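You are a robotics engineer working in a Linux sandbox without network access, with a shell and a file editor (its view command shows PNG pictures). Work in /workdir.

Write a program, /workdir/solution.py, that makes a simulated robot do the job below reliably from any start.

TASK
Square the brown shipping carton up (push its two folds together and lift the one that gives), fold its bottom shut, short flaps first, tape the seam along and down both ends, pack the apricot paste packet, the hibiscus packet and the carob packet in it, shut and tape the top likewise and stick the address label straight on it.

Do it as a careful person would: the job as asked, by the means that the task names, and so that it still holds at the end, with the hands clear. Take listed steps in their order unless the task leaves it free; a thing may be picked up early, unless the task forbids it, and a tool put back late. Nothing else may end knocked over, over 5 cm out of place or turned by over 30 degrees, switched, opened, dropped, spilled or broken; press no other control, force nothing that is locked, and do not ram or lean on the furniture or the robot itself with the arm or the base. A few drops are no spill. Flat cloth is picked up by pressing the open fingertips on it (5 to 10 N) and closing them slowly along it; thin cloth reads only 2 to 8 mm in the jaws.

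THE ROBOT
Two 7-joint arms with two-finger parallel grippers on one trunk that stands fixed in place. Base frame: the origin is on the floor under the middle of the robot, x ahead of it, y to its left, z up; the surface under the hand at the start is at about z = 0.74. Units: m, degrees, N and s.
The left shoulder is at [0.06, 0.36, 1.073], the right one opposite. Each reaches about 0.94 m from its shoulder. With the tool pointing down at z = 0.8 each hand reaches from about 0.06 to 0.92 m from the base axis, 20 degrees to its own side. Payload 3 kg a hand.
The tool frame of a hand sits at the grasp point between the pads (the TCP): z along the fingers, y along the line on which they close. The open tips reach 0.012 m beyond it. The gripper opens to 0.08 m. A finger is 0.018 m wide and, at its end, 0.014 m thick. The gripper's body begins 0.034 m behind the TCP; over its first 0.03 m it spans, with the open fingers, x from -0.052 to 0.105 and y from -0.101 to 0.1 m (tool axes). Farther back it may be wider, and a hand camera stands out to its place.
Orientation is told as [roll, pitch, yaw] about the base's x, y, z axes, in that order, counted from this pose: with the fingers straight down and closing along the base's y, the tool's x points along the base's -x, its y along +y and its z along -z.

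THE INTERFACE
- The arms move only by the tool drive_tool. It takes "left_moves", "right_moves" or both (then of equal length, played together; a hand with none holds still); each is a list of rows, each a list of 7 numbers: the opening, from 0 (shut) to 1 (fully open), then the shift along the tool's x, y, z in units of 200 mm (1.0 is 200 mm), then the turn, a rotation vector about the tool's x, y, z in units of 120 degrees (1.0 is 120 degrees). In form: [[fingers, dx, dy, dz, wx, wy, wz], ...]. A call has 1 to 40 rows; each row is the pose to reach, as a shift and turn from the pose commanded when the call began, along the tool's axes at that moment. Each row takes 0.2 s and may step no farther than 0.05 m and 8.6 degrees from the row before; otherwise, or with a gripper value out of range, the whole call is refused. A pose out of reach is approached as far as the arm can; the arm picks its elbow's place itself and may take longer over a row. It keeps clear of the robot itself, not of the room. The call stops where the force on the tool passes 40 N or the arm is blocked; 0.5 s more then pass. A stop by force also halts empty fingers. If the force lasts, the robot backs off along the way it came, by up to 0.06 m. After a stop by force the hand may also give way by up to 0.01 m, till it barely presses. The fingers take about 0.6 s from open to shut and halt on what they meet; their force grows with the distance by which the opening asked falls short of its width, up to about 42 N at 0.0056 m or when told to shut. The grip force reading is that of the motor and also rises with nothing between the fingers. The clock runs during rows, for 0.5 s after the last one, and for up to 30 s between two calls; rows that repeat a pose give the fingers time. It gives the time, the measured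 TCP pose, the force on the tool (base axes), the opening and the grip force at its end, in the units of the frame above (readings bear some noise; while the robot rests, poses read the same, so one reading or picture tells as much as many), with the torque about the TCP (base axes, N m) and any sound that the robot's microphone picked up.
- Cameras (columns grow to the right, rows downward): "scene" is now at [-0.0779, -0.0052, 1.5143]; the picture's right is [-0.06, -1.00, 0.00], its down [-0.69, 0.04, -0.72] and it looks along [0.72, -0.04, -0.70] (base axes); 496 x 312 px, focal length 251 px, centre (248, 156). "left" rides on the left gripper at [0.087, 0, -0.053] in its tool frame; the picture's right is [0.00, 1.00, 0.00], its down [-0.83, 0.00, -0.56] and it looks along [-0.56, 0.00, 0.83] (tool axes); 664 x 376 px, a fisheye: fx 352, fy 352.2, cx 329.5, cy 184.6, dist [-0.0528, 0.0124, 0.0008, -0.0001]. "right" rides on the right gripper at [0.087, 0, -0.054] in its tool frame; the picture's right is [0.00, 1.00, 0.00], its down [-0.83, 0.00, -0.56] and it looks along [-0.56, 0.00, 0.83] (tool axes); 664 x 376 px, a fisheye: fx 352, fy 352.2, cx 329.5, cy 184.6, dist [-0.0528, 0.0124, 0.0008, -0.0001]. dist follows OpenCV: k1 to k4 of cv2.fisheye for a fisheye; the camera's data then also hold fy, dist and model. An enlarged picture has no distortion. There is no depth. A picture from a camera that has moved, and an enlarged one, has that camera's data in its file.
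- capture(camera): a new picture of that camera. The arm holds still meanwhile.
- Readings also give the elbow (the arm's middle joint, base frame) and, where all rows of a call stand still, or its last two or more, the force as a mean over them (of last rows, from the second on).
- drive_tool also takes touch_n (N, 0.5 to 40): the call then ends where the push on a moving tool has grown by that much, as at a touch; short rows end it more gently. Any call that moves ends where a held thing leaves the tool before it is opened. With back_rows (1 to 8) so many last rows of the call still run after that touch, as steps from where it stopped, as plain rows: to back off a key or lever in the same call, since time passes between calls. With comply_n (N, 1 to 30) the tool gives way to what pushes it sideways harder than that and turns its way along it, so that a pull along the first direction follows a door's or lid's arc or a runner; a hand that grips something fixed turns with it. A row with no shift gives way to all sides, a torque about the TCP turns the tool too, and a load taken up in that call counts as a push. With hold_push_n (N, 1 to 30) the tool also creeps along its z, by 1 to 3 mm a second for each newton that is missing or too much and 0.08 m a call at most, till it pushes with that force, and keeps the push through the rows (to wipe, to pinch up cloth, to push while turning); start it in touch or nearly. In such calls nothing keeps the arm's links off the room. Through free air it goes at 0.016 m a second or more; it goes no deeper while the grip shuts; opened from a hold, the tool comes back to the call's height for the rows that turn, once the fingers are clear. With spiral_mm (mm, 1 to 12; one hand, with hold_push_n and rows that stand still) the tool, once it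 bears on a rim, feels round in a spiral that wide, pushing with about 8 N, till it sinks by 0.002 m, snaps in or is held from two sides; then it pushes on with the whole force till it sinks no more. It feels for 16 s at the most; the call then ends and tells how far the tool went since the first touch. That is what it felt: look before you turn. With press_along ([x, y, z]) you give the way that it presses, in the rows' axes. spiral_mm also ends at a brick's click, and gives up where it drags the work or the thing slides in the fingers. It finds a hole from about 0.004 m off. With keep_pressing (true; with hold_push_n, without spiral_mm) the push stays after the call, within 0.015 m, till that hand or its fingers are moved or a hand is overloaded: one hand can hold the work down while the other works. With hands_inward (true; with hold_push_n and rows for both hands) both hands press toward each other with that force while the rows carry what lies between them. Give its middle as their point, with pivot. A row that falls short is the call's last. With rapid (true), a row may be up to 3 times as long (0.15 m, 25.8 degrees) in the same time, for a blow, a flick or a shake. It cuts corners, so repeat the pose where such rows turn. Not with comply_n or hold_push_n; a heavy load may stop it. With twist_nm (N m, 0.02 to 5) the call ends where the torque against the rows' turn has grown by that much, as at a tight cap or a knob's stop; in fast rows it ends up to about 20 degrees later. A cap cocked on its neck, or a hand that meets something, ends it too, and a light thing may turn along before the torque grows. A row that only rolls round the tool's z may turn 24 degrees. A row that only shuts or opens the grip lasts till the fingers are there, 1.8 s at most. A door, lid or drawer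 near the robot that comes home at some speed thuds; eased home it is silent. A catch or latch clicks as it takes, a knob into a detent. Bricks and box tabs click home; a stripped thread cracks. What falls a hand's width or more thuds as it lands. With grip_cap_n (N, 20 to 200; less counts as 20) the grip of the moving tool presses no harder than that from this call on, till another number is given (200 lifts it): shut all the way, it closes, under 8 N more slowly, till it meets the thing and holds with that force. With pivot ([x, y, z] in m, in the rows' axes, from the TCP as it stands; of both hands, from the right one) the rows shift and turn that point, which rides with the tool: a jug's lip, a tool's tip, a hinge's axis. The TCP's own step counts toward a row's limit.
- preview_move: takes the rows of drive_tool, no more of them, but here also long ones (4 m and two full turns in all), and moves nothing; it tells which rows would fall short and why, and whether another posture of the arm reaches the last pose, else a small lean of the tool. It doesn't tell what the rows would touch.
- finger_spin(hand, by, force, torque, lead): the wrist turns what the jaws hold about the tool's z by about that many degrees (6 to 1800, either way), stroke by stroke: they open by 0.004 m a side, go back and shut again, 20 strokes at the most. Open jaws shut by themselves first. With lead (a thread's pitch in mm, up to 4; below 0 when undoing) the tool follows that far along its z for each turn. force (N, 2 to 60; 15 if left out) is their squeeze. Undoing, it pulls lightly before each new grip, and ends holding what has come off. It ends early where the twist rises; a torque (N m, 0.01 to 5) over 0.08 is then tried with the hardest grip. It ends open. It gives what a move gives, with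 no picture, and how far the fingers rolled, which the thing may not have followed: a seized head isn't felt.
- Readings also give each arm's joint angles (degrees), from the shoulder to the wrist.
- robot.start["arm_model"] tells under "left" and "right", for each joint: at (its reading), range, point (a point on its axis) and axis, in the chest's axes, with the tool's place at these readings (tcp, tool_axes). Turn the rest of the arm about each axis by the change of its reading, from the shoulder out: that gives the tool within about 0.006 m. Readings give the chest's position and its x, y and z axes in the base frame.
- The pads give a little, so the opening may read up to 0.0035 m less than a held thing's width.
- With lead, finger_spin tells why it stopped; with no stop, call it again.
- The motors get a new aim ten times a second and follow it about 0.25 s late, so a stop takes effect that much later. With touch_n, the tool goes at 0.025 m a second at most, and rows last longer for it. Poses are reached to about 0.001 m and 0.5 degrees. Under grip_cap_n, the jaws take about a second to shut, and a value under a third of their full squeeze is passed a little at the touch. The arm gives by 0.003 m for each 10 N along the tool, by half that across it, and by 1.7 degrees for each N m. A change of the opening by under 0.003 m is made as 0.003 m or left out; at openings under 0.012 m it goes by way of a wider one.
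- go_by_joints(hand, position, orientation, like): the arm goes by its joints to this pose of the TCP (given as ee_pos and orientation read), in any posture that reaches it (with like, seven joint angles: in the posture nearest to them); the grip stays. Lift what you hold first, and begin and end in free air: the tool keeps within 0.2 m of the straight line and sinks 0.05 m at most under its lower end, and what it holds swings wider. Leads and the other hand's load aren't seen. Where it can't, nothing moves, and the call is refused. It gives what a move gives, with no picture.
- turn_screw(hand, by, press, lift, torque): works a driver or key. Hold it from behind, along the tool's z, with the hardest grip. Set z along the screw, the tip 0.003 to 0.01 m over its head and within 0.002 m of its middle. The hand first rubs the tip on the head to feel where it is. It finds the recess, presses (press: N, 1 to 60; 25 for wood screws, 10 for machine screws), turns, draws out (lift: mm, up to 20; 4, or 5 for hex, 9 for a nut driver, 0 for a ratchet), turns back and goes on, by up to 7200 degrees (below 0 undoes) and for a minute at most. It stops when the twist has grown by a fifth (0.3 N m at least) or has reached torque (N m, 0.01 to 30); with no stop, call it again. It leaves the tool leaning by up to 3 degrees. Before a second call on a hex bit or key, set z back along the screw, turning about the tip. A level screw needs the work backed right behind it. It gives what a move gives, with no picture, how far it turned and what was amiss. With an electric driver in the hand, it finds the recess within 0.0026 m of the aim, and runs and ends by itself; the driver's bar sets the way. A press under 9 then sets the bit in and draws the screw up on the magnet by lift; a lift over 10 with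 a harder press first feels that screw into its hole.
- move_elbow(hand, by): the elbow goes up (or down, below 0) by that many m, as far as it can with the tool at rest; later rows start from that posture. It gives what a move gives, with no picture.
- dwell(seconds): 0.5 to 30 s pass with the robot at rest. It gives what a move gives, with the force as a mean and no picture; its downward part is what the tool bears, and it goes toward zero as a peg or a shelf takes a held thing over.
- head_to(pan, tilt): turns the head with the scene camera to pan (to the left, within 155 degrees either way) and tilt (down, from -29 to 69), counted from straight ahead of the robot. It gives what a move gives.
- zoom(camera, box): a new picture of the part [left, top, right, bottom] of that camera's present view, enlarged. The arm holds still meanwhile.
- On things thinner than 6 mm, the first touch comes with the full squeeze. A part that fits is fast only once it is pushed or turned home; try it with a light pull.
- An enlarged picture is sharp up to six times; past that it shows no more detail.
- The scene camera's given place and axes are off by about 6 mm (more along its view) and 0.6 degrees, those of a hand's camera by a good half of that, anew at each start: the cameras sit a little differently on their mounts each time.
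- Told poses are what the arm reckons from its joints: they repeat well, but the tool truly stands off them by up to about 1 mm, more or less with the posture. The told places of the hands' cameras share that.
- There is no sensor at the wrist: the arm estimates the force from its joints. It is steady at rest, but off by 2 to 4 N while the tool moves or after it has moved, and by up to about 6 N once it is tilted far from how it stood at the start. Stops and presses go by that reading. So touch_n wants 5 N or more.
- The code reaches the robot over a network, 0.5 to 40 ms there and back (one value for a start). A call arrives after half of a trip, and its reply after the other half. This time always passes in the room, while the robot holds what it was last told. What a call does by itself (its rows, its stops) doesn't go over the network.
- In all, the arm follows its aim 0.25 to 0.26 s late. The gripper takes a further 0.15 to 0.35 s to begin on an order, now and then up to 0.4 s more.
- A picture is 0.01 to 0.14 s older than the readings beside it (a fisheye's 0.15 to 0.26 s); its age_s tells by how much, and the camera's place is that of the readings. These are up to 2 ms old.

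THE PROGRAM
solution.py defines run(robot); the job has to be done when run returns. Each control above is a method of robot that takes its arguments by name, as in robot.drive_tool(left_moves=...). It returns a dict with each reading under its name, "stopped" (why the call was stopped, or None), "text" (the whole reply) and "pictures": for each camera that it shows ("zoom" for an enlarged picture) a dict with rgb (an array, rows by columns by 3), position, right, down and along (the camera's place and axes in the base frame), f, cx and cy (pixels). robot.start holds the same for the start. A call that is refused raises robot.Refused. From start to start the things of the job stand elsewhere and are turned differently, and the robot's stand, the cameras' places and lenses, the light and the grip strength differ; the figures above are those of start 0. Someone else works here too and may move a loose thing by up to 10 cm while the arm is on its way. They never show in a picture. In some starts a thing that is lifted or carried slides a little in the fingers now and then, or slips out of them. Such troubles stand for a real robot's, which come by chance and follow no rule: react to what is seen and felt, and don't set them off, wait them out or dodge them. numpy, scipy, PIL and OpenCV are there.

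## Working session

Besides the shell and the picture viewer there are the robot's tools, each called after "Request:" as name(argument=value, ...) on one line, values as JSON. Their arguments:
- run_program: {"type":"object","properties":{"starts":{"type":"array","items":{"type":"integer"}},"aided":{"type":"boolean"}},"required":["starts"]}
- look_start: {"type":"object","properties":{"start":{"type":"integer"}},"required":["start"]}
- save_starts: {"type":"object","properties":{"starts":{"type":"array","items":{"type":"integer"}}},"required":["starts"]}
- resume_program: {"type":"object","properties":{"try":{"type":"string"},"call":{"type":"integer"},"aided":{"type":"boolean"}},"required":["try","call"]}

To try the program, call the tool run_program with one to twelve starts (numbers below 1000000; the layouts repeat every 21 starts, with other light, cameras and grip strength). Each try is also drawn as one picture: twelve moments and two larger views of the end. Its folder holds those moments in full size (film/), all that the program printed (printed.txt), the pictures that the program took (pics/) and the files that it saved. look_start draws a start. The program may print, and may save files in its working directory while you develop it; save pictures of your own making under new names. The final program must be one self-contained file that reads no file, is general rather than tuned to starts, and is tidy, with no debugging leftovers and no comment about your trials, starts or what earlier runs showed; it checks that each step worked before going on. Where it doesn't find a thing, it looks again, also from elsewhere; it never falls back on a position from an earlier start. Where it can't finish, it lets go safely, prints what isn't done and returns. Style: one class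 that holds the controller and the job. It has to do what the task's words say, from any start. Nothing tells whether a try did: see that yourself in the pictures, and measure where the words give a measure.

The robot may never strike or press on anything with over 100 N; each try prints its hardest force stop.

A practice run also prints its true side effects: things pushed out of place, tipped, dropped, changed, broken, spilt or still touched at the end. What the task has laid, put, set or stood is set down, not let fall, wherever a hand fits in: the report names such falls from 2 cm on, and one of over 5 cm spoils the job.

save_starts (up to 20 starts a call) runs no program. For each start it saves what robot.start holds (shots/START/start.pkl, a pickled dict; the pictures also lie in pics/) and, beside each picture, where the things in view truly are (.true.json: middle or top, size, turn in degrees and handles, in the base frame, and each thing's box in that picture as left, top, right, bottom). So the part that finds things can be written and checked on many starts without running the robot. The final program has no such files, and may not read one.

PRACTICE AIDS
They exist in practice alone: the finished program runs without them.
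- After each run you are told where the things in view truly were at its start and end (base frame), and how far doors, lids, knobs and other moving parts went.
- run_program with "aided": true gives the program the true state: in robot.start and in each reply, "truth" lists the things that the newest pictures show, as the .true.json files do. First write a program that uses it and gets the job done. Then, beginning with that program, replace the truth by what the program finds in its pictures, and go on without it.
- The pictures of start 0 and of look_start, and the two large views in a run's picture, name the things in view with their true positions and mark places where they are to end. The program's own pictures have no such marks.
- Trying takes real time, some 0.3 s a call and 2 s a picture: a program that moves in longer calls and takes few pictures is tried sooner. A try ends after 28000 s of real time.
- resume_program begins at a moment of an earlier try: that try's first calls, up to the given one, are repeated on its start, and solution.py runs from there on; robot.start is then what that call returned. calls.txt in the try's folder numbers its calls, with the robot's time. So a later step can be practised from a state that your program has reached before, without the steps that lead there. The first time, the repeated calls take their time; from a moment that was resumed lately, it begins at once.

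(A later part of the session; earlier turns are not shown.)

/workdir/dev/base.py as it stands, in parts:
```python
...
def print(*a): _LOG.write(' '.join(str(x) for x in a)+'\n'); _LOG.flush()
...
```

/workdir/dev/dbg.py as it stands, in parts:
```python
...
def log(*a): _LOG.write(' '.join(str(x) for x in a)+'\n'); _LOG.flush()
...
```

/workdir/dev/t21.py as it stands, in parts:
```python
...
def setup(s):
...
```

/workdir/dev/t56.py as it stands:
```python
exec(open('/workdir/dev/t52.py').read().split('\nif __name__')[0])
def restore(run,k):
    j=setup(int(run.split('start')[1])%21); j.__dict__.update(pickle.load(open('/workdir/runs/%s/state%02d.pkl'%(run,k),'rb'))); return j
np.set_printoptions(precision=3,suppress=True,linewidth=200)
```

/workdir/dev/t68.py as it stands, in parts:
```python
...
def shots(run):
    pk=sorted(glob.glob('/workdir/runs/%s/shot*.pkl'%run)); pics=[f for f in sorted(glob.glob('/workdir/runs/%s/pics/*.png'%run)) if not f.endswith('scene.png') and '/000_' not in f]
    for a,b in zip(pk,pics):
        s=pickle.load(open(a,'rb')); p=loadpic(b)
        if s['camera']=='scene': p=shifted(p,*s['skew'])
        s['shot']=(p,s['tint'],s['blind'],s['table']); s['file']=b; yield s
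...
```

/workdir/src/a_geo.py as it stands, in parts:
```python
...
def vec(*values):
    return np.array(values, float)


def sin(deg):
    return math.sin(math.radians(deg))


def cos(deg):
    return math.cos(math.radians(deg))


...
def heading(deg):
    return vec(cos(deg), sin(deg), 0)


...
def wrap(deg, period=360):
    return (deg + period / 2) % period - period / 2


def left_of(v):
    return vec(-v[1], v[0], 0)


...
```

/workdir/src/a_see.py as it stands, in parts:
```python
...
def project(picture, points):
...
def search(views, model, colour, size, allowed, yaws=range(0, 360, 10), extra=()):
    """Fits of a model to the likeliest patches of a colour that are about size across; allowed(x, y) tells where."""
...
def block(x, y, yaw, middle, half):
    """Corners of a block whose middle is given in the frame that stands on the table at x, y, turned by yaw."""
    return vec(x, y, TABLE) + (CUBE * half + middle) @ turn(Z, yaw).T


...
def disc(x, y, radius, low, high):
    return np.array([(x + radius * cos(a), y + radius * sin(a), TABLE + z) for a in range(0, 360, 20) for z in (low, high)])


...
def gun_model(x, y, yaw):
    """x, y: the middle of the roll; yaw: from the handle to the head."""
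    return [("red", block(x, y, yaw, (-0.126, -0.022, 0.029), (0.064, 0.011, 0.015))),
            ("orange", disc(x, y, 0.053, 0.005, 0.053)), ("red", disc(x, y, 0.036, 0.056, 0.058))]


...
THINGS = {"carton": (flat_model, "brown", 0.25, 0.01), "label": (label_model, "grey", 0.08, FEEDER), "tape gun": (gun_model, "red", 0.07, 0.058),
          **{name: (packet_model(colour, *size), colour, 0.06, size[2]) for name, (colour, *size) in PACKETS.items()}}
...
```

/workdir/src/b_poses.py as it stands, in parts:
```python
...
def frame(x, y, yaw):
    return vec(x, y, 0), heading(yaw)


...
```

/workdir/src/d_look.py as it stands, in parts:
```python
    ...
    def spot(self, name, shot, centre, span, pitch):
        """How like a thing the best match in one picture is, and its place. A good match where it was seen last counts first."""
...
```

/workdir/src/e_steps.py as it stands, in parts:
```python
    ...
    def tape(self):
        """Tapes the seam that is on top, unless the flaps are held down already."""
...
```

```bash
cd /workdir && python3 - <<'P'
import re,glob,math
for f in sorted(glob.glob('runs/08[1-6]*/log.txt')):
    L=open(f).read().split('\n'); o=[]
    for i,l in enumerate(L):
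        if 'SPOT tape gun' in l and 'reach_for' in L[i-1] and 'survey' not in L[i-1]:
            m=re.search(r'gun (\S+) \[(\S+) (\S+) (\S+)\] err \[(\S+) (\S+) (\S+)\]',l)
            if not m: continue
            like,x,y,a,ex,ey,ea=map(float,m.groups()); c,s=math.cos(math.radians(a)),math.sin(math.radians(a))
            h=[re.search(r'HELD red t(\[[^]]*\])',k) for k in L[i:i+9]]; h=[k[1] for k in h if k]
            o.append('%.2f along %.0f across %.0f yaw %.0f %s'%(like,ex*c+ey*s,-ex*s+ey*c,ea,h[-1] if h else ''))
    print(f.split('/')[1],' | '.join(o))
P
f=$(ls runs/085_start14/pics/*_left.png | sed -n 4p); echo $f; ls runs/085_start14/pics/*_left.png | tr '\n' ' '
```

```text
081_start13 
082_start10 0.39 along -8 across -0 yaw 1 [-31 17 4]
082_start12 0.47 along -7 across 2 yaw 3 [-28 17 8] | 0.45 along -6 across -0 yaw 1 [-28 17 11] | 0.47 along -6 across 1 yaw 2 [-29 17 7]
082_start14 0.40 along -11 across 3 yaw 3 [-34 18 5] | 0.37 along -11 across 1 yaw 2 [-34 18 5]
082_start18 
082_start5 0.52 along -1 across 6 yaw 2 [-30 18 7] | 0.51 along 1 across 6 yaw 2 [-30 17 9]
082_start8 0.47 along -5 across 3 yaw 2 [-32 17 5] | 0.50 along -3 across 3 yaw 2 [-31 18 7]
083_start12 
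084_start14 
085_start10 0.37 along -7 across 2 yaw 1 [-31 17 4] | 0.37 along -8 across 1 yaw 1 [-31 18 3]
085_start11 0.54 along -1 across 0 yaw 3 [-30 18 8] | 0.42 along -1 across 0 yaw 2 [-30 17 4]
085_start12 0.47 along -7 across 1 yaw 3 [-30 17 5] | 0.47 along -6 across -0 yaw 2 [-30 17 5]
085_start14 0.43 along -11 across 3 yaw 2 [-32 17 5] | 0.40 along -11 across 2 yaw 2 [-33 17 6]
085_start15 0.38 along -2 across 3 yaw 3 [-31 17 6] | 0.33 along -3 across 1 yaw 2 [-31 18 7]
085_start17 0.40 along -1 across 2 yaw 2 [-31 18 8] | 0.39 along -2 across 0 yaw 1 [-31 18 5]
085_start18 0.41 along -5 across 3 yaw 2 [-30 18 6] | 0.43 along -7 across 4 yaw 2 [-31 17 4]
085_start19 0.50 along -4 across 0 yaw 2 [-31 18 4] | 0.41 along -4 across 0 yaw 2 [-30 18 4] | 0.69 along -0 across -3 yaw 2 
085_start20 0.32 along -5 across 3 yaw 2 [-31 17 5] | 0.29 along -6 across 5 yaw 2 [-31 17 6]
085_start9 0.57 along 3 across 3 yaw 3 [-30 17 5] | 0.60 along 3 across 2 yaw 2 [-31 17 5]
086_start14 0.31 along -12 across 0 yaw 2 [-31 17 18] | 0.25 along -12 across 2 yaw 2 [-35 17 4]
runs/085_start14/pics/026_left.png
runs/085_start14/pics/000_left.png runs/085_start14/pics/008_left.png runs/085_start14/pics/020_left.png runs/085_start14/pics/026_left.png runs/085_start14/pics/033_left.png runs/085_start14/pics/142_left.png runs/085_start14/pics/307_left.png runs/085_start14/pics/331_left.png runs/085_start14/pics/353_left.png runs/085_start14/pics/423_left.png runs/085_start14/pics/438_left.png runs/085_start14/pics/443_left.png runs/085_start14/pics/450_left.png runs/085_start14/pics/458_left.png runs/085_start14/pics/471_left.png runs/085_start14/pics/476_left.png runs/085_start14/pics/483_left.png runs/085_start14/pics/491_left.png 
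```

```bash
cd /workdir && cat dev/t68.py | head -14; sed -n '60,123p' src/a_see.py; cat > dev/t79.py <<'P'
exec(open('/workdir/dev/t68.py').read().split('\nif __name__')[0])
ims=[]
for run in sys.argv[2:]:
    for s in shots(run):
        if 'reach_for' in s['where'] and '.tape.' in s['where'] and 'survey' not in s['where']:
            T=s['T']['red tape gun']; a=heading(T['yaw']); c=vec(*T['centre'])+0.037*a+0.006*left_of(a); p=s['shot'][0]; im=p['rgb'].copy()
            for col,pts in gun_model(c[0],c[1],T['yaw']):
                for q in project(p,pts): cv2.circle(im,(int(q[0]),int(q[1])),1,(0,255,255),-1)
            ims.append(im); break
Image.fromarray(np.vstack([np.hstack(ims[i:i+2]) for i in range(0,len(ims),2)])).save('/workdir/tmp/m.png')
P
python3 dev/t79.py x 085_start14 085_start9 085_start20 085_start11
```

```text
exec(open('/workdir/dev/t56.py').read())
import json,glob
from PIL import Image
def loadpic(f):
    d=json.load(open(f[:-4]+'.json')); d={k:(np.array(v) if isinstance(v,list) else v) for k,v in d.items()}; d['rgb']=np.array(Image.open(f).convert('RGB')); return d
def shots(run):
    pk=sorted(glob.glob('/workdir/runs/%s/shot*.pkl'%run)); pics=[f for f in sorted(glob.glob('/workdir/runs/%s/pics/*.png'%run)) if not f.endswith('scene.png') and '/000_' not in f]
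    for a,b in zip(pk,pics):
        s=pickle.load(open(a,'rb')); p=loadpic(b)
        if s['camera']=='scene': p=shifted(p,*s['skew'])
        s['shot']=(p,s['tint'],s['blind'],s['table']); s['file']=b; yield s
if __name__=='__main__':
  for run in sys.argv[2:]:
    out=[]
    for *ball, radius in blind:
        seen[rays @ (ball - eye) > math.sqrt(max(1e-6, (ball - eye) @ (ball - eye) - radius ** 2))] = 0
    if table is not None:
        seen[(eye + rays * (TABLE - eye[2]) / rays[..., 2:] - table) @ heading(table[2]) < -0.01] = 0
    shades = cv2.remap(tints(picture["rgb"]), pixels, None, cv2.INTER_LINEAR) - np.float32(tint)
    apart = {colour: np.min([np.linalg.norm((shades - np.float32(sample)) * np.float32((1, 1, 0.3)), axis=2)
                             for sample in samples], 0) for colour, samples in PALETTE.items()}
    best, second = np.sort(list(apart.values()), 0)[:2]
    view = {colour: seen * cv2.GaussianBlur(np.tanh((np.where(d > best, best, second) - d) / 0.06), (0, 0), blur) for colour, d in apart.items()}
    for colour, (low, high) in RANGES.items():
        inside = np.minimum(shades[..., :2] - np.float32(low), np.float32(high) - shades[..., :2]).min(2)
        view[colour] = seen * cv2.morphologyEx(np.tanh(inside / 0.04), cv2.MORPH_CLOSE, np.ones((5 if pitch < 0.002 else 1,) * 2))
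    view["pale"] = -np.maximum(view["dark"], view["table"])
    view["card"] = np.maximum(view["brown"], view["orange"])
    view["blank"] = -np.maximum(view["card"], view["table"])
    view["table"] = np.maximum(view["table"], -0.1)
    view["crack"] = seen * np.maximum(0, cv2.GaussianBlur(shades[..., 2], (0, 0), 0.006 / pitch) - shades[..., 2])
    return {"eye": eye, "corner": centre - (span, span, 0), "pitch": pitch, "seen": seen, **view}


def stencils(view, parts):
    """For each colour the pixels of a chart that convex parts (colour, corners) cover; later parts hide earlier ones."""
    canvas, colours = np.zeros(view["seen"].shape, np.uint8), list(dict(parts))
    for colour, corners in parts:
        rays = corners - view["eye"]
        cast = view["eye"] - view["corner"] + rays * ((view["corner"][2] - view["eye"][2]) / rays[:, 2:])
        outline = cv2.convexHull(np.round(cast[:, :2] * 16 / view["pitch"]).astype(np.int32))
        cv2.fillConvexPoly(canvas, outline, 1 + colours.index(colour), shift=4)
    return {colour: (canvas == 1 + k).view(np.uint8) for k, colour in enumerate(colours)}


def agreement(views, parts):
    """The area over which the charts show the parts' colours, less that over which they show others."""
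    return sum(cv2.mean(view[colour], mask)[0] * cv2.countNonZero(mask) * view["pitch"] ** 2
               for view in views for colour, mask in stencils(view, parts).items())


def likeness(views, parts):
    """1 where the parts show in their colours and those end at their edges, 0 or less where they don't show."""
    score = seen = whole = 0
    for view in views:
        rim = np.ones((1 + 2 * round(0.01 / view["pitch"]),) * 2, np.uint8)
        for colour, mask in stencils(view, parts).items():
            inside, around = mask > 0, cv2.dilate(mask, rim) > mask
            score += view[colour][inside].sum() - (view[colour] + view["seen"])[around].sum() * inside.sum() / max(1, around.sum())
            seen += view["seen"][inside].sum()
            whole += inside.sum() / len(views)
    return score / max(seen, 0.6 * whole, 1)


def descend(cost, guess, steps, tries=400):
    """The values near a guess at which a cost is least."""
    steps = np.asarray(steps, float)
    for scale in (1, 0.4):
        simplex = np.vstack([guess, guess + scale * np.diag(steps)]) / steps
        guess = steps * minimize(lambda values: cost(*values * steps), simplex[0], method="Nelder-Mead",
                                 options={"initial_simplex": simplex, "xatol": 0.02, "fatol": 1e9, "maxfev": tries}).x
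    return guess


def fit(views, model, guess, steps=(0.01, 0.01, 5, 12, 12)):
    return descend(lambda *values: -agreement(views, model(*values)), vec(*guess), steps[:len(guess)])
```

View /workdir/tmp/m.png

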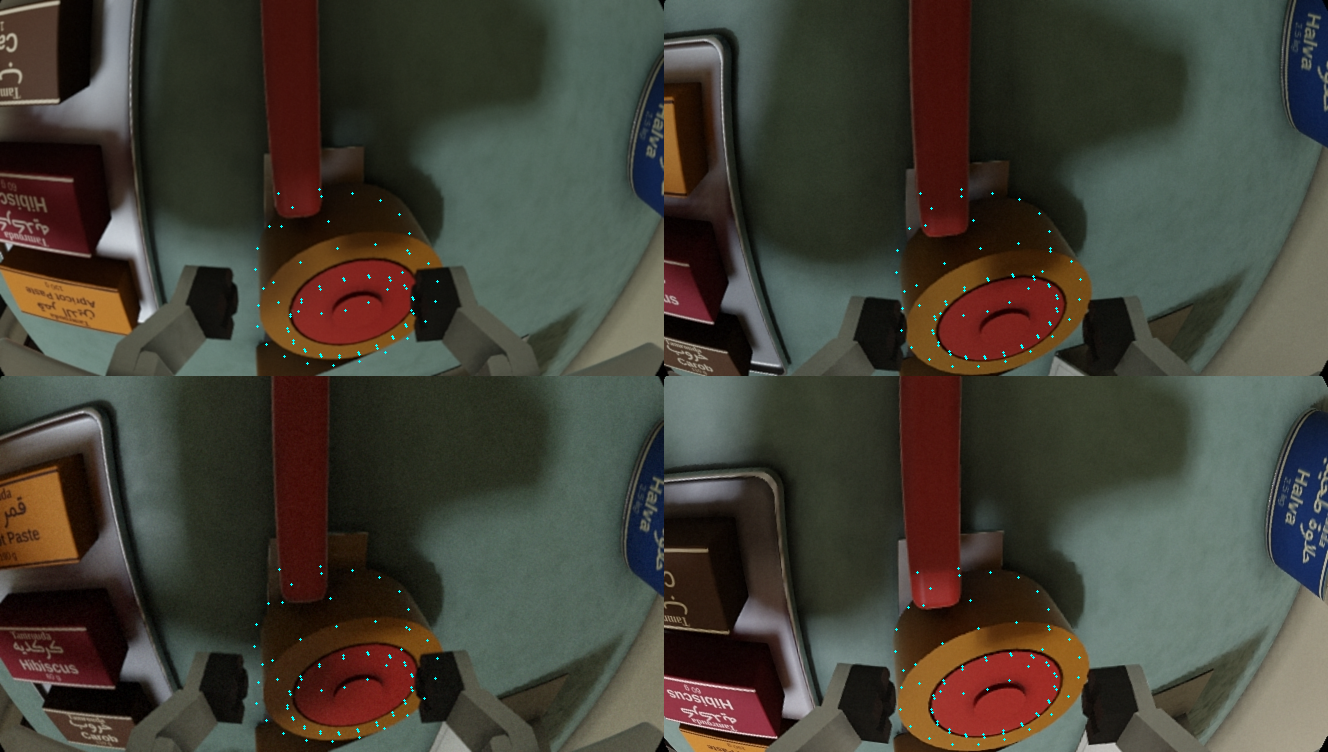

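```bash
cd /workdir && cat > dev/t80.py <<'P'
exec(open('/workdir/dev/t68.py').read().split('\nif __name__')[0])
def gm(c): return lambda x,y,yaw:[("red", block(x, y, yaw, (-0.126, -0.022, 0.029), (0.064, 0.011, 0.015))),(c, disc(x, y, 0.053, 0.005, 0.053)), ("red", disc(x, y, 0.036, 0.056, 0.058))]
for run in sys.argv[2:]:
    o={'orange':[],'card':[]}; j=setup(int(run.split('start')[1])%21); t=None
    S=list(shots(run)); T=[s['T']['red tape gun'] for s in S if 'red tape gun' in s['T']][0]; a=heading(T['yaw']); t=vec(*(vec(*T['centre'])+0.037*a+0.006*left_of(a))[:2],T['yaw'])
    for s in S:
        close='reach_for' in s['where'] and '.tape.' in s['where'] and 'survey' not in s['where']
        if close or 'find_things' in s['where']:
            for c in o:
                THINGS['tape gun']=(gm(c),'red',0.07,0.058); j.table=s['table']; j.places=dict(s['places']); front,ahead=frame(*j.table)
                like,p=j.spot('tape gun',s['shot'],*((j.places['tape gun'],0.22,0.0012) if close else (front+0.23*ahead,0.65,0.003)))
                o[c].append('%s %.2f %s'%(s['camera'][0]+'*'*close,like,'' if p is None else '[%.0f %.0f %.0f]'%(*1000*(p-t)[:2],wrap(p[2]-t[2]))))
        if close: break
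    for c in o: print(run[4:],c[:4],' | '.join(o[c]),flush=True)
P
python3 dev/t80.py x 085_start14 085_start20 085_start15 085_start9 085_start10
```

```text
Traceback (most recent call last):
  File "/workdir/dev/t80.py", line 11, in <module>
    like,p=j.spot('tape gun',s['shot'],*((j.places['tape gun'],0.22,0.0012) if close else (front+0.23*ahead,0.65,0.003)))
           ^^^^^^
AttributeError: 'Job' object has no attribute 'spot'
```

```bash
cd /workdir && head -12 dev/t50.py | cut -c1-200; sed -i "1a exec('class Job2(Job):\\\\n'+open('/workdir/src/d_look.py').read()); Job=Job2" dev/t80.py; python3 dev/t80.py x 085_start14 085_start20 085_start15 085_start9 085_start10
```

```text
exec(open('/workdir/dev/t21.py').read().split('\nif __name__')[0])
def canvas(j,S=420):
    front,ahead=frame(*j.table); side=left_of(ahead)
    im=np.full((int(0.75*S),int(1.25*S),3),255,np.uint8)
    def px(p): p=flat(p)-front; return (int((0.625-p@side)*S),int((0.55-p@ahead)*S))
    def poly(c,col,w=1): cv2.polylines(im,[np.array([px(p) for p in c])],True,col,w,cv2.LINE_AA)
    def rect(place,half,col,mid=(0,0),w=1): poly(block(*place,(*mid,0),(*half,0))[[0,2,6,4]],col,w)
    rect(j.table,(0.23,0.625),(0,120,0),(0.23,0))
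    for n,p in j.places.items():
        for b in BULK.get(n,()): rect(p,b[3:5],(0,0,200) if n!='label' else (60,60,60),b[:2])
    for h in HANDS: cv2.circle(im,px(SHOULDER[h]),int(0.8*S),(220,220,220),1)
    def arrow(place,col): c,u=frame(*place); cv2.arrowedLine(im,px(c),px(c+0.06*u),col,1,cv2.LINE_AA)
start14 oran l 0.38 [-13 -2 2] | r 0.07 [-2 1 3] | s 0.55 [10 -2 -0] | l* 0.43 [2 11 2]
start14 card l 0.47 [-11 -1 3] | r 0.22 [-0 2 2] | s 0.39 [12 0 1] | l* 0.50 [2 11 2]
start20 oran l 0.45 [-2 -2 2] | r 0.14 [-340 16 -94] | s 0.51 [2 -4 1] | l* 0.32 [3 5 2]
start20 card l 0.46 [2 -1 3] | r 0.24 [-204 -33 -31] | s 0.40 [7 -1 2] | l* 0.48 [3 5 2]
start15 oran l 0.47 [-5 -1 2] | r 0.05 [-2 3 -1] | s 0.52 [10 -3 1] | l* 0.38 [3 2 3]
start15 card l 0.45 [-1 -1 3] | r 0.20 [2 6 -0] | s 0.35 [11 0 1] | l* 0.57 [3 2 3]
start9 oran l 0.62 [3 -1 2] | r 0.07 [-13 -28 -2] | s 0.50 [5 -5 1] | l* 0.57 [3 -3 3]
start9 card l 0.59 [5 -1 2] | r 0.24 [-14 -29 -0] | s 0.36 [8 -2 2] | l* 0.60 [4 -2 3]
start10 oran l 0.46 [-1 -0 2] | r 0.16 [-3 15 1] | s 0.54 [2 1 1] | l* 0.37 [2 7 1]
start10 card l 0.46 [0 -0 3] | r 0.25 [-3 10 1] | s 0.39 [3 0 1] | l* 0.49 [2 7 1]
```

```bash
cd /workdir && sed -i "s/(c, disc(x, y, 0.053, 0.005, 0.053))/('orange', disc(x, y, 0.053, float(c), 0.053))/; s/o={'orange':\[\],'card':\[\]}/o={'0.02':[],'0.035':[]}/" dev/t80.py; python3 dev/t80.py x 085_start14 085_start20 085_start15 085_start9 085_start10
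```

```text
start14 0.02 l 0.47 [-14 -2 1] | r 0.14 [-5 -2 0] | s 0.65 [7 -2 -0] | l* 0.52 [2 11 2]
start14 0.03 l 0.47 [-17 -1 -1] | r 0.22 [-6 -2 0] | s 0.58 [6 -2 -0] | l* 0.60 [2 11 3]
start20 0.02 l 0.55 [-2 -2 2] | r 0.19 [-8 -13 -0] | s 0.62 [-0 -4 -0] | l* 0.42 [3 5 2]
start20 0.03 l 0.54 [-3 -2 0] | r 0.26 [-10 -13 0] | s 0.55 [-2 -4 -1] | l* 0.49 [3 5 2]
start15 0.02 l 0.55 [-6 -1 2] | r 0.14 [-2 5 -1] | s 0.61 [6 -3 -0] | l* 0.47 [2 2 3]
start15 0.03 l 0.53 [-6 -1 1] | r 0.24 [-2 2 -1] | s 0.54 [5 -2 -1] | l* 0.53 [2 3 3]
start9 0.02 l 0.67 [2 -1 2] | r 0.16 [-13 -26 -2] | s 0.62 [1 -5 -1] | l* 0.65 [3 -2 3]
start9 0.03 l 0.65 [1 -1 1] | r 0.20 [-14 -29 -2] | s 0.56 [1 -5 -1] | l* 0.69 [4 -2 3]
start10 0.02 l 0.54 [-5 0 1] | r 0.24 [-7 10 -2] | s 0.63 [-1 -2 0] | l* 0.45 [0 7 1]
start10 0.03 l 0.53 [-5 -0 1] | r 0.33 [-4 13 -2] | s 0.57 [-1 -2 0] | l* 0.52 [-0 8 1]
```

```bash
cd /workdir && sed -n '1,60p' src/a_see.py
```

```text
TABLE, TABLE_WIDTH, TABLE_DEPTH, WORK_DEPTH = 0.74, 1.25, 0.85, 0.46
HALF_LONG, HALF_WIDE, WALL, FLAP, BOARD = 0.105, 0.07, 0.101, 0.07, 0.0035
HALF_FLAT, HALF_TUBE = HALF_LONG + HALF_WIDE, WALL / 2 + FLAP
LABEL_LONG, LABEL_WIDE, FEEDER, TRAY = 0.114, 0.076, 0.075, 0.004
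CUBE = np.array([(x, y, z) for x in (-1, 1) for y in (-1, 1) for z in (-1, 1)], float)

# Colours as log(red / green), log(blue / green) and log(brightness), each counted from the table's own.
PALETTE = {"table": [(0, 0, 0), (0, -0.02, -0.6)],
           "grey": [(0.15, 0.08, -0.15), (0.15, 0.07, 0.5)],
           "dark": [(0.09, 0.15, -0.75), (0.12, 0.05, -1.4)],
           "brown": [(0.36, -0.26, -0.1), (0.5, -0.5, -0.2), (0.48, -0.3, -0.8)],
           "orange": [(0.64, -1.1, -0.4), (0.62, -0.85, -0.45)],
           "red": [(1.35, -0.1, -0.6), (1.0, 0.12, -0.5)]}

# Colours as ranges of the first two, for things that have to be told from duller surroundings of the same hue.
RANGES = {"amber": ((0.4, -2), (1.0, -0.52)), "crimson": ((0.58, -0.14), (3, 1)), "cocoa": ((0.31, -0.52), (0.75, -0.04))}


def project(picture, points):
    d = points - picture["position"]
    x, y, z = d @ picture["right"], d @ picture["down"], d @ picture["along"]
    scale = 1 / np.maximum(z, 1e-3)
    if picture.get("model") == "fisheye":
        r = np.hypot(x, y) + 1e-9
        angle = np.arctan2(r, z)
        scale = angle * np.polyval([*picture["dist"][::-1], 1], angle ** 2) / r
    return np.stack([picture["cx"] + picture["f"] * x * scale, picture["cy"] + picture.get("fy", picture["f"]) * y * scale], -1)


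def shifted(picture, R, by):
    """The same picture with its camera turned by R about the origin and then moved."""
    return {**picture, **{key: R @ picture[key] for key in ("right", "down", "along")}, "position": R @ picture["position"] + by}


def tints(rgb):
    logs = np.log(cv2.GaussianBlur(rgb.astype(np.float32), (0, 0), 0.9) + 5)
    return np.dstack([logs[..., 0] - logs[..., 1], logs[..., 2] - logs[..., 1], logs.mean(2)])


def table_tint(picture):
    """The table is the largest greenish surface in view."""
    pixels = tints(picture["rgb"]).reshape(-1, 3)
    pixels = pixels[(pixels[:, 2] > 3.6) & (pixels[:, 1] < 0.15)]
    tint = np.median(pixels[pixels[:, 0] < np.percentile(pixels[:, 0], 4)], 0)
    for _ in range(4):
        tint = np.median(pixels[np.hypot(*(pixels - tint)[:, :2].T) < 0.07], 0)
    return tint


def chart(picture, tint, blind, table, centre, span, pitch, blur=0.1):
    """A picture redrawn on the level plane through centre: for each colour +1 where it shows, -1 where another does,
    and 0 where nothing is seen, the spheres in blind are in the way or the view passes in front of the table."""
    steps, eye = np.arange(-span, span, pitch), np.asarray(picture["position"])
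    points = centre + steps[None, :, None] * X + steps[:, None, None] * Y
    pixels = project(picture, points).astype(np.float32)
    seen = cv2.remap(np.ones(picture["rgb"].shape[:2], np.float32), pixels, None, cv2.INTER_NEAREST)
    rays = (points - eye) / np.linalg.norm(points - eye, axis=2, keepdims=True)
    for *ball, radius in blind:
```

```bash
cd /workdir; wc -l src/*; cat src/head.py; cat src/b_poses.py
```

```text
  178 src/a_geo.py
  228 src/a_see.py
  213 src/b_poses.py
  282 src/c_arms.py
  155 src/d_look.py
  452 src/e_steps.py
    5 src/head.py
 1513 total
"""Makes up a flat shipping carton, packs three packets in it, tapes it shut and labels it, with two arms.

Things are found by fitting coloured models to the cameras' pictures. A place is (x, y, yaw) on the table;
lengths are in m, angles in degrees and forces in N.
"""


# Goals of the hands: dicts from a hand to (position, axes, opening). A way is a list of goals.
# A grasp is a way that begins where the hand looks at the thing and ends with the jaws shut on it and two goals that lift it.

LOW_RIM, HIGH_RIM = TABLE + WALL + BOARD, TABLE + WALL + FLAP
TIP, HEEL, TOE = vec(0, 0, 0.012), vec(-0.009, 0, 0.012), vec(0.009, 0, 0.012)

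# The gun's frame: from the roll's middle along the handle to the head, to the left of that and up, as it lies.
ROLLER, GRIP, GUN_TILT = vec(0.104, -0.056, 0), vec(-0.064, -0.022, 0.007), 5
GUN = np.vstack([beads((-0.177, -0.022, 0), (-0.067, -0.022, 0), 4, 0.017), beads(ROLLER - 0.015 * Z, ROLLER + 0.015 * Z, 2, 0.015),
                 [(0.028 * cos(a), 0.028 * sin(a), 0, 0.033) for a in range(0, 360, 60)], (0.063, -0.041, 0, 0.028)])
GUN_AXES = axes(-X * sin(GUN_TILT) - Z * cos(GUN_TILT), -X)
GUN_IN_HAND = carried(GUN, -GRIP @ GUN_AXES, GUN_AXES.T)


def frame(x, y, yaw):
    return vec(x, y, 0), heading(yaw)


def pressing(hand, place, spin, lean):
    """Fingertips on the middle of the flat carton."""
    centre, u = frame(*place)
    return {hand: (*placing(centre + (TABLE + 0.004) * Z, leaning(turn(Z, spin) @ u, lean, -1), TOE if lean else TIP), 1.0)}


def folding(place, camera, angle, push, press=0.0):
    """The left hand behind the fold that stays down and the right hand on the other, the short walls raised by angle."""
    middle, u = frame(*place)
    foot = middle + u * (run_in(angle) - HALF_FLAT) + TABLE * Z
    lean = np.interp(angle, (40, 68), (0, 23))
    p, R = placing(foot + push * u + (0.001 + 0.018 * sin(lean)) * Z, leaning(u, lean, -1), HEEL)
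    body = p + R @ vec(-0.052, 0, -0.04) - foot
    p -= u * max(0, body @ u - body[2] * cos(angle) / max(sin(angle), 0.01) + BOARD - push)
    fold = foot + 2 * HALF_LONG * u + 2 * HALF_WIDE * (cos(angle) * u + sin(angle) * Z)
    fold += (0.0015 + 0.004 * max(0, cos(angle)) - press) * Z + (np.interp(angle, (60, 88), (0.018, -0.003)) - push) * u
    slanted = leaning(-u, np.interp(angle, (60, 90, 135), (8, 20, 35)), camera)
    return {"left": (p, R, 0.25), "right": (*placing(fold, slanted, HEEL if camera > 0 else TOE), 0.7)}


def between(start, end, f):
    return start + f * vec(*(end - start)[:2], wrap(end[2] - start[2]))


def near(place, other, distance, angle, period=360):
    return math.dist(place[:2], other[:2]) < distance and abs(wrap(place[2] - other[2], period)) < angle


def tumbling(start, end, shape, tilt, f, gap, lift=0.0):
    """Both hands on the carton's sides, the part f through a quarter turn that brings its near side up.

    The yaws of start and end point to the left hand. The shape gives half the width between the hands, how far the
    carton reaches behind and below the fingertips, how far above its middle these are and the hands' lean.
    The hands point ahead by tilt at first."""
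    half, back, below, above, lean = shape
    centre, k = frame(*between(start, end, f))
    centre -= left_of(k) * above * f
    d = -Z * cos(tilt - 90 * f) - left_of(k) * sin(tilt - 90 * f)
    centre[2] = TABLE + back * sin(90 * f) + below * cos(90 * f) + lift
    return {hand: (*placing(centre - n * (half + gap), axes(n * sin(lean) + d * cos(lean), d * sin(lean) - n * cos(lean)), HEEL), 0.6)
            for hand, n in (("left", -k), ("right", k))}


TUBE_UP = (HALF_LONG + BOARD, HALF_TUBE, 0.09, 0.0165, 50)
BOX_OVER = (HALF_WIDE + BOARD, HALF_LONG + BOARD, 0.1, 0, 55)
BOX_UP = (HALF_WIDE + BOARD, 0.075, HALF_LONG + BOARD, 0, 50)
TUMBLE_WAY = [(0, 0.015), (0.25, 0, 0.015), (0.5, 0, 0.015), (0.75, 0, 0.015), (1, 0.006), (1, 0.02, 0.025)]


def tucking(place, rim, along, up, jaws=1.0):
    """The inner finger of each hand at a short flap, so far inside and above its hinge."""
    centre, k = frame(*place)
    goals = {}
    for hand, n in (("left", -k), ("right", k)):
        R = axes(n * sin(20) - Z * cos(20), left_of(k))
        finger = TIP + Y * (0.007 + 0.04 * jaws) * np.sign(R[:, 1] @ n)
        goals[hand] = (*placing(centre + n * (along - HALF_LONG) + Z * (rim - BOARD + up), R, finger), jaws)
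    return goals


def closing(place, rim, bend, radius=None):
    """The hands on the outsides of the long flaps, which are bent inwards by bend."""
    centre, t = frame(*place)
    radius = radius or np.interp(bend, (45, 75), (0.059, 0.048))
    return {hand: (*placing(centre + n * (radius * sin(bend) - BOARD * cos(bend) - HALF_WIDE)
                            + Z * (rim + radius * cos(bend) + BOARD * sin(bend)), leaning(n, 38, -1), TOE if bend > 52 else HEEL), 0.7)
            for hand, n in (("left", -left_of(t)), ("right", left_of(t)))}


def holding(hand, place, back=0.0, up=0.0):
    """One hand's fingertips on both short flaps of the packed carton, close to the long flap on its own side."""
    centre, t = frame(*place)
    n = left_of(t) * (1 if hand == "right" else -1)
    return {hand: (*placing(centre + n * (0.028 - HALF_WIDE - back) + Z * (LOW_RIM - 0.006 + up), leaning(n, 12, -1), TIP), 1.0)}


def spreading(place, half, bend):
    """The hands on the insides of the flaps that stand half from the centre, which are bent outwards by bend."""
    centre, k = frame(*place)
    hinge = LOW_RIM - BOARD * (half > HALF_WIDE)
    return {hand: (*placing(centre + n * (half + 0.052 * sin(bend)) + Z * (hinge + 0.052 * cos(bend)), leaning(-n, 22, -1), TOE), 0.6)
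            for hand, n in (("left", k), ("right", -k))}


def sliding(hand, start, end, rim, side, bend, camera):
    """The way of a hand that slides the carton by the flap on the side so many degrees from the seam's direction,
    raising a flap that lies far out. The jaws are open at the first two goals and at the last."""
    def pinch(f, bend, jaws):
        centre, out = frame(*between(start, end, f) + side * Z)
        up, fingers = (Z * cos(angle) - out * sin(angle) for angle in (bend, raised))
        return {hand: (centre + out * (half + BOARD / 2) + Z * hinge + up * (FLAP - 0.014), axes(-fingers, camera * left_of(out)), jaws)}

    (half, hinge), raised = (HALF_WIDE, rim) if side % 180 else (HALF_LONG, rim - BOARD), max(bend, -25)
    return [moved(pinch(0, bend, 0.6), back=0.045), pinch(0, bend, 0.6), *(pinch(f, raised, 0.0) for f in np.linspace(0, 1, 9)),
            moved(pinch(1, raised, 0.6), back=0.06)]


def gun_grasps(place):
    """The jaws slide along the handle up to the roll, rolled towards the robot as far as the reach demands.
    They lift the gun level, so that it lands flat if it slips."""
    def at(roll, ahead, up, jaws, aside=0.0):
        return {"left": (centre + R @ (GRIP + (ahead, aside, 0)) + (TABLE + 0.029 + up) * Z, R @ turn(X, roll) @ GUN_AXES, jaws)}

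    def way(roll, loose):
        return [at(roll, -0.014, 0.08, 0.7), at(roll, -0.014, 0.035, 0.7), at(roll, -0.014, 0, 0.7), *[at(roll, -0.014, 0, loose)] * 5,
                at(roll, 0.007, 0, loose), at(roll, 0.004, 0, loose), at(roll, 0.004, 0, 0.0),
                at(roll, 0.004, 0.04, 0.0), at(0, 0.004, 0.09, 0.0, -0.207 * sin(roll))]

    centre, R = frame(*place)[0], turn(Z, place[2])
    return [way(roll, 0.35 + (roll / 65) ** 2) for roll in (0, 5, 10, 15, 20, 28)]


def taping(place, top, s, h, lean, aside=0.0, twist=0.0):
    """The gun with its roller s along the seam and h above the top, its handle leaning forwards; the hand leans more by twist."""
    centre, t = frame(*place)
    a, b = -Z * cos(lean) - t * sin(lean), -t * cos(lean) + Z * sin(lean)
    R = np.column_stack([a, b, np.cross(a, b)])
    return {"left": (centre + s * t + aside * left_of(t) + (top + h) * Z + R @ (GRIP - ROLLER), R @ turn(Z, twist) @ GUN_AXES, 0.0)}


def steadying(place, top, s, spin, lean, camera, jaws=1.0):
    """The right hand's fingertips on the top, on both sides of the seam."""
    centre, t = frame(*place)
    R = leaning(turn(Z, spin) @ t, lean, camera)
    return {"right": (*placing(centre + s * t + top * Z, R, TIP - camera * 0.009 * sin(min(90, 4 * lean)) * X), jaws)}


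GUN_WAY = [(-0.03, 0.08, -10, 0.22), (-0.16, 0.04, -25, 0.1), (-0.145, -0.03, -37), (-0.12, 0.015, -25), (-0.075, 0.0125, -25),
           (0.01, 0.0125, 15), (0.1, 0.0125, 50), (0.125, -0.01, 50, 0, 13), (0.15, -0.044, 45)]
AHEAD_OF_GUN = [(0.052, spin, lean, 1) for spin in (55, 45, 65) for lean in (45, 50)]
BEHIND_GUN = [(-0.055, spin, lean, -1) for spin in (0, 30, 60) for lean in (0, 20, 40)]


def packet_grasps(place, height):
    centre, along = frame(*place)
    goals = [{"left": (centre + (TABLE + TRAY + height - 0.006) * Z, turn(along, roll) @ leaning(way * along, 20), 0.85)}
             for roll in (0, 6, -6) for way in (1, -1)]
    return [[moved(goal, 0.04 * Z, 0.04), moved(goal, back=0.035), goal, *(moved(goal, h * Z, jaws=0.0) for h in (0, 0.02, 0.05))] for goal in goals]


def packing(place, along, roll, height):
    centre, k = frame(*place)
    across = -left_of(k)
    return {"left": (centre + along * k + 0.008 * across + (TABLE + height) * Z, turn(across, roll) @ leaning(across, 20), 0.0)}


OPEN_FLAPS = (0, 0, 0.12, HALF_LONG + 0.057, HALF_WIDE + 0.057, 0.03)
SLOTS = {"apricot paste packet": (-0.056, -25, 0.06), "hibiscus packet": (-0.006, 0, 0.074), "carob packet": (0.058, 25, 0.068)}


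def label_grasp(bend, d, lean):
    """The jaws round the label's free third, which begins at bend."""
    return {"right": (*placing(bend, axes(d * sin(lean) - Z * cos(lean), left_of(d)), (0, 0, 0.033)), 0.0)}


def label_grasps(place):
    middle, d = frame(*place)
    goal = label_grasp(middle - d * LABEL_LONG / 6 + (TABLE + FEEDER) * Z, d, 55)
    return [[moved(goal, 0.04 * Z, 0.04, 0.8), moved(goal, -0.04 * d, jaws=0.8), goal, moved(goal, 0.03 * d + 0.075 * Z), moved(goal, 0.02 * d + 0.13 * Z)]]


def labelling(place, slope):
    """The label with its far edge on the top and the rest sloping up to the jaws."""
    centre, t = frame(*place)
    edge = centre + t * LABEL_LONG / 2 + (LOW_RIM + 0.0005) * Z
    return label_grasp(edge + (LABEL_LONG * 2 / 3 + 0.001 * (1 - slope / 45)) * (Z * sin(slope) - t * cos(slope)), t, 45 + slope / 3)


def dabbing(place, s, up):
    """The hand that laid the label, with its lower fingertip s along it and so far above it."""
    centre, t = frame(*place)
    R = axes(t * sin(30) - Z * cos(30), left_of(t))
    return {"right": (*placing(centre + s * t + (LOW_RIM + up) * Z, R, TIP - 0.02 * Y * np.sign(R[2, 1])), 0.16)}


def only(hand, goals):
    return {hand: goals[hand]}


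def moved(goals, by=0.0, back=0.0, jaws=None):
    """The same goals shifted, drawn back along the fingers or with another opening."""
    return {hand: (p + by - back * R[:, 2], R, opening if jaws is None else jaws) for hand, (p, R, opening) in goals.items()}


def legs(way, step, swing):
    """A way cut into straight legs of so many m and degrees at most."""
    path = way[:1]
    for goal in way[1:]:
        moves = {hand: (p, R, goal[hand][0] - p, Rotation.from_matrix(R.T @ goal[hand][1]).as_rotvec()) for hand, (p, R, _) in path[-1].items()}
        count = max(math.ceil(max(1, np.linalg.norm(shift) / step, math.degrees(np.linalg.norm(w)) / swing)) for _, _, shift, w in moves.values())
        path += [{hand: (p + shift * f, R @ Rotation.from_rotvec(w * f).as_matrix(), goal[hand][2]) for hand, (p, R, shift, w) in moves.items()}
                 for f in np.arange(1, count + 1) / count]
    return path
```

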